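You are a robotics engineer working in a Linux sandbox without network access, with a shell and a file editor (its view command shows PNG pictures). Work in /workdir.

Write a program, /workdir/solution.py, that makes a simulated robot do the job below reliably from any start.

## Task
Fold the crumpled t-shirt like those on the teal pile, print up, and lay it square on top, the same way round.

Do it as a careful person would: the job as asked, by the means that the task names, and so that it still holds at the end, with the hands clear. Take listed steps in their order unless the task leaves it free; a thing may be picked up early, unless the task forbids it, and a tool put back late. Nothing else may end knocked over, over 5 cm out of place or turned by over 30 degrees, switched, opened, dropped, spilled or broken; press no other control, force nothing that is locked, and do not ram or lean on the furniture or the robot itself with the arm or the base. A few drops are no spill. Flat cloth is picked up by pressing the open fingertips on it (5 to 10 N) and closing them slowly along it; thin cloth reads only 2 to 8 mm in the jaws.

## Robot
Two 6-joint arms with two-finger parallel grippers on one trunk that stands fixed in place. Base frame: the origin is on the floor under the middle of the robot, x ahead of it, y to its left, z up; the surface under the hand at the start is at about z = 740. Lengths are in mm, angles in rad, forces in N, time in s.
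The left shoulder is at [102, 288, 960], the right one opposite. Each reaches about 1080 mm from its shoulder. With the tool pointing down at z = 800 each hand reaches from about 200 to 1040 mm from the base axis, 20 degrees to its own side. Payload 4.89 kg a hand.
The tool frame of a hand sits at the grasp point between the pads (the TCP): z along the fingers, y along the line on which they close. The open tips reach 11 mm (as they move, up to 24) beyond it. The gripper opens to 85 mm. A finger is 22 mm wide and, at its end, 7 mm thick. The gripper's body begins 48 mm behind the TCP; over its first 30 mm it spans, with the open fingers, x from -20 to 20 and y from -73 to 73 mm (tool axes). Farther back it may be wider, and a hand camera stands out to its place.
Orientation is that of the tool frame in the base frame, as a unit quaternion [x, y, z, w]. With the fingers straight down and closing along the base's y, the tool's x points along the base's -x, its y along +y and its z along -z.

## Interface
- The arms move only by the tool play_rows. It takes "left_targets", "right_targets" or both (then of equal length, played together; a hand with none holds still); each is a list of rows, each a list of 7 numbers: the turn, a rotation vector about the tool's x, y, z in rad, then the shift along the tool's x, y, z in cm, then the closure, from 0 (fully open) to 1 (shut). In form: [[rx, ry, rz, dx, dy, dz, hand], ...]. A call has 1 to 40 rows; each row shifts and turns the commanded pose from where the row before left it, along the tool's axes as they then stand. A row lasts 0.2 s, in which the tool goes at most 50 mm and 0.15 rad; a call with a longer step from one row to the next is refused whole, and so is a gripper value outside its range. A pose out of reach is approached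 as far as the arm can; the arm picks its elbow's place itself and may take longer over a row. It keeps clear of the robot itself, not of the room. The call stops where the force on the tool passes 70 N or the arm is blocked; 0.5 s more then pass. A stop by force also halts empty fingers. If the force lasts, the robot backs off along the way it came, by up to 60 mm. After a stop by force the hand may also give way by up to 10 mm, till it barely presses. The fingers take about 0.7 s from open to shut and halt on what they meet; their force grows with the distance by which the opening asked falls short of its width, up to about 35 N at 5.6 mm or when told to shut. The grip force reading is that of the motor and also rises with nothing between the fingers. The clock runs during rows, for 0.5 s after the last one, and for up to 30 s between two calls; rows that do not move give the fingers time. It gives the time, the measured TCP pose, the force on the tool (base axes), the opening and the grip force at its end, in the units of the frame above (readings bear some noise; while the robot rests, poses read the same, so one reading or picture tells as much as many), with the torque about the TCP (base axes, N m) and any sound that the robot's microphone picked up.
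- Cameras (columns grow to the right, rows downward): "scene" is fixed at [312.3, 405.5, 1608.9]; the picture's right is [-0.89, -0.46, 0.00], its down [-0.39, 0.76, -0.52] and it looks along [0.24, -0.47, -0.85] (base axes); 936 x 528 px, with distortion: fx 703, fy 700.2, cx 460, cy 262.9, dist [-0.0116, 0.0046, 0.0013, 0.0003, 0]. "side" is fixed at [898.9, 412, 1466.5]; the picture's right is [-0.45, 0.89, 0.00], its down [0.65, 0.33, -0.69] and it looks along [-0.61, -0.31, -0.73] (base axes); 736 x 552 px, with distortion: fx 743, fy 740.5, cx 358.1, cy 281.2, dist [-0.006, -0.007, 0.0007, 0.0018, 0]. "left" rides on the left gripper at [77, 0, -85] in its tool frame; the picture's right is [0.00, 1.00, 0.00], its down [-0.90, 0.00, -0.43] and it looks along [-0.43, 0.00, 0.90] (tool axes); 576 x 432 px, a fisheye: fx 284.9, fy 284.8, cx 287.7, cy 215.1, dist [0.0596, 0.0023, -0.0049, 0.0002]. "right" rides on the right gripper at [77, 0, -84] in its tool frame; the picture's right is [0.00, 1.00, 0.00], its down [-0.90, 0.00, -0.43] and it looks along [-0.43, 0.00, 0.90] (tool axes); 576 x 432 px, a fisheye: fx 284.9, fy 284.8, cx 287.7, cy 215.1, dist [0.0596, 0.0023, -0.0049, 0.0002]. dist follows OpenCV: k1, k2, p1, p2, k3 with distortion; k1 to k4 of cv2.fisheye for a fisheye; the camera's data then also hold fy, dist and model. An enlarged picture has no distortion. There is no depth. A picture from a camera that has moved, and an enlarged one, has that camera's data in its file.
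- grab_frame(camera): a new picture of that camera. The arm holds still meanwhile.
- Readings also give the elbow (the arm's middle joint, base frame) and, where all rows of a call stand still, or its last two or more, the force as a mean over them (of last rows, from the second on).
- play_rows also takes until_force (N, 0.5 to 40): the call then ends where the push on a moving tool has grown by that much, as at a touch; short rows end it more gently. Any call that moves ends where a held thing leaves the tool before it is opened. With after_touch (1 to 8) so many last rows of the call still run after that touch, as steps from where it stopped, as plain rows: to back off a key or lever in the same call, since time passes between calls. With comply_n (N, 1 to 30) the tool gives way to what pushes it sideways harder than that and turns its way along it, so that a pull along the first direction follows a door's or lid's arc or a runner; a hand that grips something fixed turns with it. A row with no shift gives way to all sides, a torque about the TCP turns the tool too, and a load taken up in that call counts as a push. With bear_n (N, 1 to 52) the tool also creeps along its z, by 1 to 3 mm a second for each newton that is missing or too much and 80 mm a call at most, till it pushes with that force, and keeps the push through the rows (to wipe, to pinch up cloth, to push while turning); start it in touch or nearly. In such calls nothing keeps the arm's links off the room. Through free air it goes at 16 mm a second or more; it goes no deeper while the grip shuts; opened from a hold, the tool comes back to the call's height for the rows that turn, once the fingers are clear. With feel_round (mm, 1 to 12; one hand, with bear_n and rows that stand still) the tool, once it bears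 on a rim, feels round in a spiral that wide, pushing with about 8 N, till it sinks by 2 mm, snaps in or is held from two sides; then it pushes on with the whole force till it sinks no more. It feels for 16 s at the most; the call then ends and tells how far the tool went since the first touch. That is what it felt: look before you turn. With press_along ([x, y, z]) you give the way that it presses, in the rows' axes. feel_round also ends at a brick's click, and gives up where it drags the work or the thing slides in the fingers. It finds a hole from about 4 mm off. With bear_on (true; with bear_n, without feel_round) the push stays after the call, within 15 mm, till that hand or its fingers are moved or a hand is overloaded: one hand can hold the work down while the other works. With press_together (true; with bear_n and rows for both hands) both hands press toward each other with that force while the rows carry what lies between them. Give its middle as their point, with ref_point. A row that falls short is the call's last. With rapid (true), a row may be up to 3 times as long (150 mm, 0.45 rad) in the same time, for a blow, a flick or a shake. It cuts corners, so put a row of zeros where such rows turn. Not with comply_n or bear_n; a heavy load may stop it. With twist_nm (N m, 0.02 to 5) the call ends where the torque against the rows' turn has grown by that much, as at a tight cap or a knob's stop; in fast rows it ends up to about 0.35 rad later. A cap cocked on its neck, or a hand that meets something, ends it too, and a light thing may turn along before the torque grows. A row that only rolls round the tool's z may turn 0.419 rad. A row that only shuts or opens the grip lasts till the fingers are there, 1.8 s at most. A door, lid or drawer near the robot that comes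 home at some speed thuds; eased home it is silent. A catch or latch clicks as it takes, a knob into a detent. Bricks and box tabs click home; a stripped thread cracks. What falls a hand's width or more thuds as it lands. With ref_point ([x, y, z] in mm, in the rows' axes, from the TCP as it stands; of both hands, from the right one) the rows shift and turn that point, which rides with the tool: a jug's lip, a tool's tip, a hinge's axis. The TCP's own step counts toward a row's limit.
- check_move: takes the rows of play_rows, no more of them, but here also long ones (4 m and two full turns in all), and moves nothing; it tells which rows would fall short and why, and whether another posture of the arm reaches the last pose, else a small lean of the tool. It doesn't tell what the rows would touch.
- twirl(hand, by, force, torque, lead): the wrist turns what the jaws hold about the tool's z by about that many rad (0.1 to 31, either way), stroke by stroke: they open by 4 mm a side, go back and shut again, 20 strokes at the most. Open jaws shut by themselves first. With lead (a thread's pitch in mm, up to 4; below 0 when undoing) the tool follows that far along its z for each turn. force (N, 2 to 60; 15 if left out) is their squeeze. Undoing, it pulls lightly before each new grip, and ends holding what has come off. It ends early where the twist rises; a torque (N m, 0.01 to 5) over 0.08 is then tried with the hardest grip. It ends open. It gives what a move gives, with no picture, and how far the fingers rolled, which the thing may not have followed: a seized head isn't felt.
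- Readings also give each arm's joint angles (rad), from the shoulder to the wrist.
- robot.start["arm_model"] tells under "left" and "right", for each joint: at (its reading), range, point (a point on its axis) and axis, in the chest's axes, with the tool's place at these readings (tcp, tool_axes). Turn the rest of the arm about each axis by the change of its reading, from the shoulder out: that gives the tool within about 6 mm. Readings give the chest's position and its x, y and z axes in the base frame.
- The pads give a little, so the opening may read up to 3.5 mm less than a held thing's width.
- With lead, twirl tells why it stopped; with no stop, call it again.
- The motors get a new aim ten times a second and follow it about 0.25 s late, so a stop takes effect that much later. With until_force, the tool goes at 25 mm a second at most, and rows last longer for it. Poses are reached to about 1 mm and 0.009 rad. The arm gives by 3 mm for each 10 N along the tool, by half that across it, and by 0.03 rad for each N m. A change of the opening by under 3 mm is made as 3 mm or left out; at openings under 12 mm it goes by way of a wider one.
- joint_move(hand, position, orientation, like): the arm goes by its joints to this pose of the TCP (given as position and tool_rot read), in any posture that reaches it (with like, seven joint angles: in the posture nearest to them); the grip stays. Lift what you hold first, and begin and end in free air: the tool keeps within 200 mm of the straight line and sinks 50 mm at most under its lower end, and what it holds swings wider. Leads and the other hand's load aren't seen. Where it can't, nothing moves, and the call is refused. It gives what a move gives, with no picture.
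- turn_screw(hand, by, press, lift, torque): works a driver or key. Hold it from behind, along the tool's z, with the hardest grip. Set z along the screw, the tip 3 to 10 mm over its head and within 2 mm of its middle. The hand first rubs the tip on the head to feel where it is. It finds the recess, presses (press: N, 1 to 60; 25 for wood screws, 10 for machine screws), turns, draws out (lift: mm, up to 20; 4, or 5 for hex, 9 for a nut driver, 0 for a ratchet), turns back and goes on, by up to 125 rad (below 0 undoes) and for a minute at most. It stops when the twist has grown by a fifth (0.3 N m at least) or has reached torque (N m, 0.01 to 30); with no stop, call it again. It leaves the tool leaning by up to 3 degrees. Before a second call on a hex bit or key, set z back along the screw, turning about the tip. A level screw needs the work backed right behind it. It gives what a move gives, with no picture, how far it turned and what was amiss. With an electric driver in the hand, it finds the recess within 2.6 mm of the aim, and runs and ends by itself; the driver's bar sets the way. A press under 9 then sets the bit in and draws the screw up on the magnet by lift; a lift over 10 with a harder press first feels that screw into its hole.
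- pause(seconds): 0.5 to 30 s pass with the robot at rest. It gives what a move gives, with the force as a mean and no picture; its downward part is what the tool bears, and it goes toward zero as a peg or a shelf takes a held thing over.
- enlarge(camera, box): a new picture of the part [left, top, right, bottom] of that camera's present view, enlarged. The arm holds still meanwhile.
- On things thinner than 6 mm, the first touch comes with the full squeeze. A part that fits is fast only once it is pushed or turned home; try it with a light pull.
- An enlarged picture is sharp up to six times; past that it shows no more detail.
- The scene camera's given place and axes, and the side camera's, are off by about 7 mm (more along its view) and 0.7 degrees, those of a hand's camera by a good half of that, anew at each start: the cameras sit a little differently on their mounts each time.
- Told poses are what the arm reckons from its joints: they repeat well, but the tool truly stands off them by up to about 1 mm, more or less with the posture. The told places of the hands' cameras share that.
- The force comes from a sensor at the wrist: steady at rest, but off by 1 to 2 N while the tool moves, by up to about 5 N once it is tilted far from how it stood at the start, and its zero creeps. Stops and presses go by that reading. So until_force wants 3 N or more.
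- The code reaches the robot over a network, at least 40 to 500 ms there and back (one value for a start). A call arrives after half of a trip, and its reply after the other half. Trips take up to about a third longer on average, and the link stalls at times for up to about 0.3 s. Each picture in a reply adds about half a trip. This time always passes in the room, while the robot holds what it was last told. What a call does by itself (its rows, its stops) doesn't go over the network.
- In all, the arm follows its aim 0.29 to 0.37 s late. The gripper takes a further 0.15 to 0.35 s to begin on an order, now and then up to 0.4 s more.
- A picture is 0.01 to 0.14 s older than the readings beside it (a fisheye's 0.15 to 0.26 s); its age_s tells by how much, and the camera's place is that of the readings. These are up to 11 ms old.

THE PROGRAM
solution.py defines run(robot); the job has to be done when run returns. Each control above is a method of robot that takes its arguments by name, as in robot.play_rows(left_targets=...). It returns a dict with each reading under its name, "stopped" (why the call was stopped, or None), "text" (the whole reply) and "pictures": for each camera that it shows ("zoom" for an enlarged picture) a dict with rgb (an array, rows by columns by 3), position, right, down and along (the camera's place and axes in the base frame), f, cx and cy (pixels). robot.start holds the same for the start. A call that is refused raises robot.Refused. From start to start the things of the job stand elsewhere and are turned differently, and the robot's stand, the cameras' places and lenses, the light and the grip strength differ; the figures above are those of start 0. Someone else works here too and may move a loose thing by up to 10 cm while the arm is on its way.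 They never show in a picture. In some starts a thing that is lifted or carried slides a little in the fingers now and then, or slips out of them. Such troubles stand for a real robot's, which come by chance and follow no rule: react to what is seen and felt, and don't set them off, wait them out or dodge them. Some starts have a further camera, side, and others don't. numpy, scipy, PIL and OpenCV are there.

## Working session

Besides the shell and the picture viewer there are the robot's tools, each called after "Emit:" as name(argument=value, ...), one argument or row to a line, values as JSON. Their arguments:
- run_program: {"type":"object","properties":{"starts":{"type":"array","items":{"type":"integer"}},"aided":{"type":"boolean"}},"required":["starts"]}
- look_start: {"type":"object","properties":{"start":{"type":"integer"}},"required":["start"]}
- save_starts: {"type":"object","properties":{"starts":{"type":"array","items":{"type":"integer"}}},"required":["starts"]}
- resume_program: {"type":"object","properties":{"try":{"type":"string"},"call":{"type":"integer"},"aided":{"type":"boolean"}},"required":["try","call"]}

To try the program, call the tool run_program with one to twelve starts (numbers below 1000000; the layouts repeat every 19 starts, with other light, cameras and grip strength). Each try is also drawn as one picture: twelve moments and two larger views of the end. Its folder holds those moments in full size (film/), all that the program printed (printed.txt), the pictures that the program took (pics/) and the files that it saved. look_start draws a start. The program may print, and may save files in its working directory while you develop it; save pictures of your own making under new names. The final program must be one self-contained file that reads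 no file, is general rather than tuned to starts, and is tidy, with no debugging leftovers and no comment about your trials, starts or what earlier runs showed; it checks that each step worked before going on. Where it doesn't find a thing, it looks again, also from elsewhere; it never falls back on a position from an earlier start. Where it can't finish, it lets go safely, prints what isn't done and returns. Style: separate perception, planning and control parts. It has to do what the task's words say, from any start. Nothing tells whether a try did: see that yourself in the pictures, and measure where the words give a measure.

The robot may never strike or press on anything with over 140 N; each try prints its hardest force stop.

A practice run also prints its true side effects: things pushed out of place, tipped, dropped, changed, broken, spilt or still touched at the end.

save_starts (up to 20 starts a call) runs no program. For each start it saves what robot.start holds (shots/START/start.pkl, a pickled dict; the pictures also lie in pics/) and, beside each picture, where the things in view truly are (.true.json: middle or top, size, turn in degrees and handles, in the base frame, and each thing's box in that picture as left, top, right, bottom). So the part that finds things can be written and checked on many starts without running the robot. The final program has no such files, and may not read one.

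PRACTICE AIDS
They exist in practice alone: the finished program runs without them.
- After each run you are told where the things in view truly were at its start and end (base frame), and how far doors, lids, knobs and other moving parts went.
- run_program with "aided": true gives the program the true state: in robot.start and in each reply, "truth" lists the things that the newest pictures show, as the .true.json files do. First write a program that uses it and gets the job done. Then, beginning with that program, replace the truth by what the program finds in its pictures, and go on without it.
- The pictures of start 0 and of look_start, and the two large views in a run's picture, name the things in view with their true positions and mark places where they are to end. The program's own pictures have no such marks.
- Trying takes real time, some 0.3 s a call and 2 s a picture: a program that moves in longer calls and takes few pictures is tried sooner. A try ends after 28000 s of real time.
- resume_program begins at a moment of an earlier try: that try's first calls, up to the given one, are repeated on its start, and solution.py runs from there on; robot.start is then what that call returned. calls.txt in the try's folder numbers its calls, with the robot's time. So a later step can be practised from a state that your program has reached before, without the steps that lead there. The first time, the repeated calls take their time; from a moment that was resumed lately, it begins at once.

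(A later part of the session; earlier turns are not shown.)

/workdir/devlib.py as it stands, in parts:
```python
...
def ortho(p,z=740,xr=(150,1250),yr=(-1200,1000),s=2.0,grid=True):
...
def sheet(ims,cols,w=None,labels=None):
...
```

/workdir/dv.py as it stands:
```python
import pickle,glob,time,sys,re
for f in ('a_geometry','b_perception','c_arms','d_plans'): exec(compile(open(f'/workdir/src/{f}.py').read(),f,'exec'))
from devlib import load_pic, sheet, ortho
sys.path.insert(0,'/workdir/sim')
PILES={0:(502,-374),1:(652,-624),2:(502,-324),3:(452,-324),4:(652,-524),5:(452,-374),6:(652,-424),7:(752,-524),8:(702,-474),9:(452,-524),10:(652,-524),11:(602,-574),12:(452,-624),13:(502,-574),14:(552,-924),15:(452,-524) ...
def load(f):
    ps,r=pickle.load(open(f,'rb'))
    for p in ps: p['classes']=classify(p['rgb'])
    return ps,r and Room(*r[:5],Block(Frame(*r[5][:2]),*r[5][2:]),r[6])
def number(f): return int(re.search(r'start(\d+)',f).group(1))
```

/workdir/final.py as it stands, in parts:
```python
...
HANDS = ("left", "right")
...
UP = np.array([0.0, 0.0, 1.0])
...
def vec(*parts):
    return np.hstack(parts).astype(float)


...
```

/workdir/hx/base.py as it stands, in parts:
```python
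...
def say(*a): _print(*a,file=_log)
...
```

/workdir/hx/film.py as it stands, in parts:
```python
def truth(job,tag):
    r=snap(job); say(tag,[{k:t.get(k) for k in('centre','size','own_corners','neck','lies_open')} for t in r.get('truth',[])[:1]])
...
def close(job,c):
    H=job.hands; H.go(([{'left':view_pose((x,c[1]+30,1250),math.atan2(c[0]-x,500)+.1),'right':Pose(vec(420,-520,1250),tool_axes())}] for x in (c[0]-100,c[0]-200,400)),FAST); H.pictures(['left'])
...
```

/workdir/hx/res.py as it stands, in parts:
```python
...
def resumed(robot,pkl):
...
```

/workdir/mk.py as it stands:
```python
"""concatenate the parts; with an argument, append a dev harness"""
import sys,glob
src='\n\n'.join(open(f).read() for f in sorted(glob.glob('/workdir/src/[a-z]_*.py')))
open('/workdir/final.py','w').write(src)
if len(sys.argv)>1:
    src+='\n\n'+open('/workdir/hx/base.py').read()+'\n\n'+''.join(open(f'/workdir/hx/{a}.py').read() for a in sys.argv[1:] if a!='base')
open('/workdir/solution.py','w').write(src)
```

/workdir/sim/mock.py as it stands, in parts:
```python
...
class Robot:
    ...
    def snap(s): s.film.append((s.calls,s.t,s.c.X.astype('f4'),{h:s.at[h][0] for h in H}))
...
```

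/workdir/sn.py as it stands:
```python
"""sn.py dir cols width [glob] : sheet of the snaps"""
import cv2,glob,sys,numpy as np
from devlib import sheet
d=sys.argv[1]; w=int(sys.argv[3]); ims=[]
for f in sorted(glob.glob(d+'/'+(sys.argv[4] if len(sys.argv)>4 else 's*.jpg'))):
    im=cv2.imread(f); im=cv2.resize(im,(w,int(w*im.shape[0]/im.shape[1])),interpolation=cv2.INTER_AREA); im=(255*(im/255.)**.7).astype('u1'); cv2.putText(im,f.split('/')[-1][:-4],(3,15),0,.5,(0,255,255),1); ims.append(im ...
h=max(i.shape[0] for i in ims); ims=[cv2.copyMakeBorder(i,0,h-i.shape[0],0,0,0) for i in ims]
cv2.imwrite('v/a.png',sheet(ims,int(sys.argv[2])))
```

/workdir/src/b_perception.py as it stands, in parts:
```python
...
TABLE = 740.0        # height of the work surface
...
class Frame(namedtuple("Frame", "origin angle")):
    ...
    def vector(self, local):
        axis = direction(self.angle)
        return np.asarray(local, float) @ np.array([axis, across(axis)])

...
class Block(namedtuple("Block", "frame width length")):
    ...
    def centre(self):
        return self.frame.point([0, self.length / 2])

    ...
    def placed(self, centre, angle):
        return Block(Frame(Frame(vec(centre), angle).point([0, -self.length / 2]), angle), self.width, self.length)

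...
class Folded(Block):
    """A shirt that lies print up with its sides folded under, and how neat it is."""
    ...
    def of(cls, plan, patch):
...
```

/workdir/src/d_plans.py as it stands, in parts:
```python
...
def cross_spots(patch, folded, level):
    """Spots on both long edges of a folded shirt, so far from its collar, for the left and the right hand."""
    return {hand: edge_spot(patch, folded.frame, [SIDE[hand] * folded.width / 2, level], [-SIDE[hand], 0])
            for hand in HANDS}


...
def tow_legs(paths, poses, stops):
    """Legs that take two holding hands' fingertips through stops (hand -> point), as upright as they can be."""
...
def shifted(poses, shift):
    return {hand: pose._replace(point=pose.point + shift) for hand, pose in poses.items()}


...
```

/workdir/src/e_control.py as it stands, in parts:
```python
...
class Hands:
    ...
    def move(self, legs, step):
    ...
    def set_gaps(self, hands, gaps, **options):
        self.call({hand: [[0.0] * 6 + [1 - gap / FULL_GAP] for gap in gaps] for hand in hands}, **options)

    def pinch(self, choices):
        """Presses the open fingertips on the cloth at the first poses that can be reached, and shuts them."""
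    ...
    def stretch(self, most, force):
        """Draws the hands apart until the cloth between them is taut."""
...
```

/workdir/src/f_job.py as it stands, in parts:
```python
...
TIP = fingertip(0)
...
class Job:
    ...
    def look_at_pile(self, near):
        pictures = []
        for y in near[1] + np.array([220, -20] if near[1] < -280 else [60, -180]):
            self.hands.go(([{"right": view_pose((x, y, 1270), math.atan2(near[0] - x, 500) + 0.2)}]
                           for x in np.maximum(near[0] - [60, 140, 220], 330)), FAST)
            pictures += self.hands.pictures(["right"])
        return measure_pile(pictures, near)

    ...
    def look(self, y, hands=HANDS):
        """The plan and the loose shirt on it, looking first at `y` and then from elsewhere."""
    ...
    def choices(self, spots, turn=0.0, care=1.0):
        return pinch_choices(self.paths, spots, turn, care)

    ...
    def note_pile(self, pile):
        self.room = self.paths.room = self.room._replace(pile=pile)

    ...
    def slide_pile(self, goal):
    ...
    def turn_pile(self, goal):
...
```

```bash
cd /workdir; export OMP_NUM_THREADS=1; cat > hx/exp9.py <<'EOF'
def run(robot):
    job,plan,patch=resumed(robot,'013_start12/p021.pkl'); H=job.hands
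    f=Folded.of(plan,patch); fr=f.frame; L=368
    spots=cross_spots(patch,f,L); say(spots); way=fr.vector([0,1])
    prof=[(0,25),(30,120),(110,190),(230,190),(340,180),(480,16)]
    def stops(p,prof): return [{k:vec(p[k]+s*way,TABLE+h) for k in HANDS} for s,h in prof]
    best=[]
    for sp in (spots,{'left':spots['right'],'right':spots['left']}):
        for c,poses in job.choices(sp,care=4)[:3]:
            legs=tow_legs(job.paths,poses,stops({k:sp[k].point for k in HANDS},prof))
            if legs: best.append((c+sum(1-abs(l[k].axes[2,2]) for l in legs for k in HANDS),poses))
    say([b[0] for b in best]); H.pinch([min(best,key=lambda b:b[0])[1]])
    H.move([shifted(H.poses(),25*UP)],25); H.stretch(f.width,2.5); p0=H.poses()
    legs=tow_legs(job.paths,p0,stops({k:(p.point+TIP*p.axes[:,2])[:2] for k,p in p0.items()},prof[1:]+[]))
    say([[l[k].axes[:2,2].round(2).tolist() for k in HANDS] for l in legs])
    for l in (legs[:2],legs[2:3],legs[3:4],legs[4:]):
        H.move(l,46); snap(job); snap(job,'side')
    H.set_gaps(HANDS,[30]); p=H.poses(); H.move([shifted(p,vec(40*way,0)),shifted(p,vec(60*way,60))],30)
    plan,patch=job.look(200); Folded.of(plan,patch); truth(job,'packet'); close(job,patch.centre)
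    home=job.room.pile
    job.slide_pile(vec(home.centre()[0],-300)); mid=job.room.pile
    job.turn_pile(mid.placed((540,-260),math.pi)); snap(job); snap(job,'side')
    job.note_pile(job.look_at_pile(job.room.pile.centre())[0])
    job.turn_pile(mid); snap(job); job.note_pile(job.look_at_pile(job.room.pile.centre())[0])
    job.slide_pile(home.centre()); job.look_at_pile(home.centre())
EOF
python3 mk.py res film exp9
```

```text
(no output)
```

Emit:
resume_program(
  try="013_start12",
  call=63,
  aided=true,
)

```text
start 12: the program crashed; ended at 175 s after 38 calls; force stops 0; side effects: tee pile was pushed out of place; picture: runs/019_start12/film.png
truly, at the start (base frame, mm): teal t-shirt middle [535.0, -89.0, 781.0], its own corners (two of the hem, then the upper outer ends) [[395.0, -59.0, 742.0], [533.0, -71.0, 741.0], [457.0, -174.0, 743.0], [458.0, -17.0, 741.0]], the middle of its top edge [675.0, -84.0, 749.0], 13% lying open; folded teal t-shirt middle [452.0, -624.0, 769.0], turned -89.0 degrees; folded teal t-shirt middle [469.0, -619.0, 749.0], turned -91.0 degrees
truly, at the end (base frame, mm): teal t-shirt middle [591.0, 367.0, 755.0], its own corners (two of the hem, then the upper outer ends) [[653.0, 388.0, 741.0], [489.0, 336.0, 755.0], [612.0, 274.0, 743.0], [586.0, 322.0, 758.0]], the middle of its top edge [596.0, 161.0, 742.0], 32% lying open; folded teal t-shirt middle [528.0, -272.0, 769.0], turned -9.0 degrees; folded teal t-shirt middle [537.0, -258.0, 749.0], turned -9.0 degrees
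Traceback (most recent call last):
  File "solution.py", line 1382, in run
    job.turn_pile(mid); snap(job); job.note_pile(job.look_at_pile(job.room.pile.centre())[0])
    ~~~~~~~~~~~~~^^^^^
  File "solution.py", line 1189, in turn_pile
    self.hands.travel(legs[:1])
    ~~~~~~~~~~~~~~~~~^^^^^^^^^^
  File "solution.py", line 919, in travel
    self.go((detour + [goal] for detour in detours for goal in goals), FAST)
    ~~~~~~~^^^^^^^^^^^^^^^^^^^^^^^^^^^^^^^^^^^^^^^^^^^^^^^^^^^^^^^^^^^^^^^^^
  File "solution.py", line 1321, in go
    try: return _og(s,options,step)
                ~~~^^^^^^^^^^^^^^^^
  File "solution.py", line 909, in go
    raise Trouble("the hands cannot get there")
<run_path>.Trouble: the hands cannot get there
```

```bash
cd /workdir; cut -c1-260 runs/019_start12/log.txt | grep -v "^     " | tail -42; python3 sn.py runs/019_start12 4 400
```

```text
start keys ['stopped', 'text', 'clock', 'left_position', 'left_tool_rot', 'left_contact_force', 'left_ft_torque', 'left_finger_gap', 'left_grip_force', 'left_joint angles', 'left_elbow', 'right_position', 'right_tool_rot', 'right_contact_force', 'right_ft_torq
folded [586. -27.] -0.1 w 271 l 653 off 5 jut 9 box 0.93
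{'left': Spot(point=array([704.38648049,  14.01167519]), closing=array([-0.00188978, -0.99999821])), 'right': Spot(point=array([467.91495754,  14.45855513]), closing=array([0.00188978, 0.99999821]))}
[np.float64(0.799929571514631), np.float64(0.8061050147055645), np.float64(0.8109794033243285)]
#1 pinch n6 real 10 clk 120.9  l[710, 15, 794] F[1.9, -1.3, -0.4] gap 48.4 gf 0.0 r[465, 13, 789] F[-0.3, -0.1, 0.7] gap 48.4 gf 0.1
#2 pinch n2 real 21 clk 122.9  l[710, 14, 769] F[1.5, -1.4, 1.4] gap 48.4 gf 0.0 r[468, 15, 769] F[-0.1, 0.4, 1.8] gap 48.4 gf 0.2
#3 pinch n3 real 65 clk 128.9  l[710, 15, 769] F[0.4, -0.1, 7.4] gap 4.3 gf 22.1 r[468, 15, 768] F[0.5, -0.7, 6.2] gap 4.0 gf 23.0
#4  n2 real 73 clk 130.1  l[710, 14, 791] F[0.8, -1.6, 0.0] gap 4.0 gf 22.9 r[468, 15, 791] F[0.8, 0.2, 0.1] gap 4.0 gf 22.7
#5 stretch n1 real 81 clk 131.4  l[724, 15, 791] F[-0.9, -1.3, 0.2] gap 4.0 gf 22.7 r[454, 15, 791] F[2.0, 0.9, 0.6] gap 4.0 gf 22.3
[[[-0.15, 0.0], [0.0, 0.0]], [[-0.15, 0.0], [0.0, 0.0]], [[-0.15, -0.15], [0.0, 0.0]], [[-0.15, -0.15], [0.0, 0.15]], [[-0.15, 0.0], [0.29, 0.29]]]
#6  n5 real 91 clk 133.4  l[720, 125, 954] F[-0.1, -0.4, -0.4] gap 4.0 gf 23.2 r[454, 125, 953] F[1.8, 0.9, 0.5] gap 4.0 gf 22.4
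#9  n3 real 104 clk 135.3  l[721, 249, 954] F[-1.8, -1.1, 0.5] gap 4.0 gf 22.3 r[454, 245, 955] F[1.7, -0.3, 0.4] gap 4.0 gf 22.7
#12  n3 real 116 clk 137.3  l[721, 358, 944] F[-1.0, -1.2, -0.5] gap 4.0 gf 22.8 r[454, 351, 944] F[1.4, 0.0, 1.0] gap 3.6 gf 22.7
#15  n5 real 134 clk 139.6  l[722, 495, 781] F[-0.8, -2.2, 2.3] gap 4.0 gf 23.0 r[448, 487, 779] F[2.0, 0.4, 2.0] gap 3.6 gf 22.4
#18  n1 real 152 clk 141.6  l[721, 494, 779] F[0.9, -1.2, 0.7] gap 30.0 gf 0.1 r[447, 488, 779] F[0.8, 1.2, 1.7] gap 29.5 gf 0.1
#19  n5 real 166 clk 143.6  l[721, 555, 840] F[1.0, -1.0, -0.4] gap 30.0 gf 0.1 r[448, 548, 838] F[1.3, 1.7, 2.2] gap 29.5 gf 0.1
#20 look/travel n6 real 170 clk 146.1  l[412, 439, 1396] F[0.2, 0.1, -0.4] gap 85.2 gf 0.1 r[413, -42, 1395] F[0.3, 0.2, 0.3] gap 84.8 gf 0.0
#22 pictures ('left', 'right')
folded [588. 341.] -1.2 w 300 l 373 off -1 jut 16 box 0.87
packet [{'centre': [591.0, 367.0, 755.0], 'size': None, 'own_corners': [[653.0, 388.0, 741.0], [489.0, 336.0, 755.0], [612.0, 274.0, 743.0], [586.0, 322.0, 758.0]], 'neck': [596.0, 161.0, 742.0], 'lies_open': 0.32}]
#24 close n4 real 175 clk 149.4  l[550, 381, 1156] F[1.0, -1.1, 0.6] gap 85.2 gf 0.1 r[420, -520, 1250] F[0.2, -0.2, 0.8] gap 84.8 gf 0.0
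#25 pictures ['left']
DO slide_pile
#26 slide_pile n4 real 177 clk 151.3  r[447, -802, 885] F[0.6, -0.1, 0.2] gap 84.8 gf 0.2
#27 slide_pile n22 real 181 clk 157.4  r[450, -480, 884] F[0.3, 0.2, -0.2] gap 84.8 gf 0.0
#28 turn_pile/travel n5 real 183 clk 159.3  l[558, -125, 849] F[-0.1, 0.0, -0.5] gap 85.2 gf 0.0 r[559, -478, 848] F[0.1, 0.8, 1.2] gap 84.8 gf 0.0
#29 turn_pile n3 real 184 clk 161.6  l[559, -125, 757] F[0.2, -0.3, 0.3] gap 85.2 gf 0.1 r[559, -477, 759] F[-0.2, 0.5, 1.8] gap 84.8 gf 0.1
#30 turn_pile/clamp n16 real 186 clk 164.4 stopped in row 11 (right hand): the force on the tool changed by as mu l[557, -147, 757] F[0.3, 1.4, 0.3] gap 85.2 gf 0.1 r[559, -456, 758] F[-0.6, -0.2, 1.6] gap 84.8 gf 0.3
#31 turn_pile n19 real 191 clk 168.9  l[386, -150, 758] F[-3.8, 1.4, -0.7] gap 85.2 gf 0.0 r[698, -150, 760] F[2.2, -1.1, 1.7] gap 85.2 gf 1.2
#32 turn_pile n3 real 192 clk 170.4  l[365, -150, 847] F[0.1, 0.1, -1.0] gap 85.2 gf 0.1 r[718, -151, 849] F[-0.9, 0.1, 0.5] gap 84.8 gf 0.1
#35 _lap/look_at_pile n3 real 195 clk 172.4  r[547, -200, 1178] F[-0.1, 0.4, 1.1] gap 84.8 gf 0.1
#36 pictures ['right']
#37 _lap/look_at_pile n2 real 197 clk 174.7  r[548, -439, 1176] F[-0.1, -0.4, 0.9] gap 84.8 gf 0.0
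#38 pictures ['right']
pile [ 526. -274.] 171.6 [278. 355.] 768 print [ 524. -292.]
WHY turn_pile/travel {'arms would meet': 9}
```

View /workdir/v/a.png

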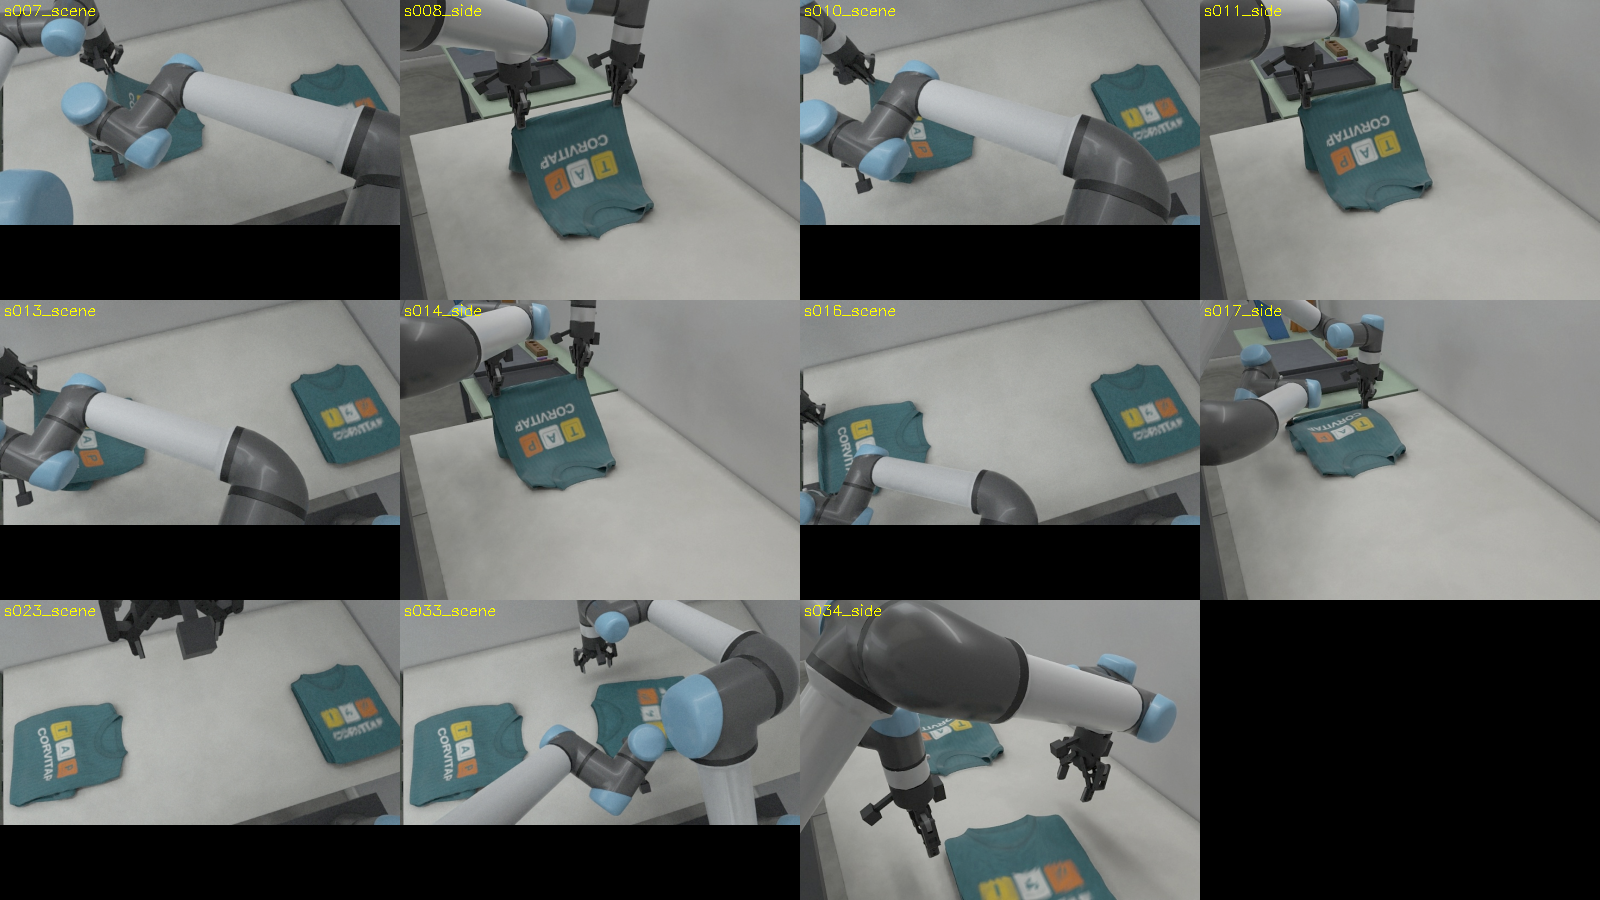

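```bash
cd /workdir; export OMP_NUM_THREADS=1; cat > cl.py <<'EOF'
"""cl.py pkl[:x,y[,z]] ... : ortho close-ups"""
from dv import *
ims=[]
for a in sys.argv[1:]:
    f,*o=a.split(':'); ps,r=load(f)
    c=[float(v) for v in o[0].split(',')] if o else [*r.pile.centre(),785]
    for p in ps[:1]:
        im=np.ascontiguousarray(ortho(p,c[2] if len(c)>2 else 748,(c[0]-250,c[0]+250),(c[1]-250,c[1]+250),1.,False)); im=(255*(im/255.)**.65).astype('u1')
        cv2.putText(im,f[-20:],(3,14),0,.5,(255,0,0),1); ims.append(im)
cv2.imwrite('v/a.png',sheet(ims,3))
EOF
python3 cl.py runs/019_start12/p025.pkl:588,341; python3 - <<'EOF'
import cv2,numpy as np
a=cv2.imread('/workdir/v/a.png')[:500,:500]; b=cv2.imread('/workdir/runs/019_start12/s023_scene.jpg')[200:500,0:330]; b=(255*(cv2.resize(b,(550,500))/255.)**.65).astype('u1')
c=cv2.imread('/workdir/runs/019_start12/s014_side.jpg')[100:400,130:460]; c=(255*(cv2.resize(c,(550,500))/255.)**.65).astype('u1')
cv2.imwrite('/workdir/v/a.png',np.hstack([a,b,c]))
EOF
grep -A1 "#30" runs/019_start12/log.txt | cut -c1-500
```

```text
#30 turn_pile/clamp n16 real 186 clk 164.4 stopped in row 11 (right hand): the force on the tool changed by as mu l[557, -147, 757] F[0.3, 1.4, 0.3] gap 85.2 gf 0.1 r[559, -456, 758] F[-0.6, -0.2, 1.6] gap 84.8 gf 0.3
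#31 turn_pile n19 real 191 clk 168.9  l[386, -150, 758] F[-3.8, 1.4, -0.7] gap 85.2 gf 0.0 r[698, -150, 760] F[2.2, -1.1, 1.7] gap 85.2 gf 1.2
```

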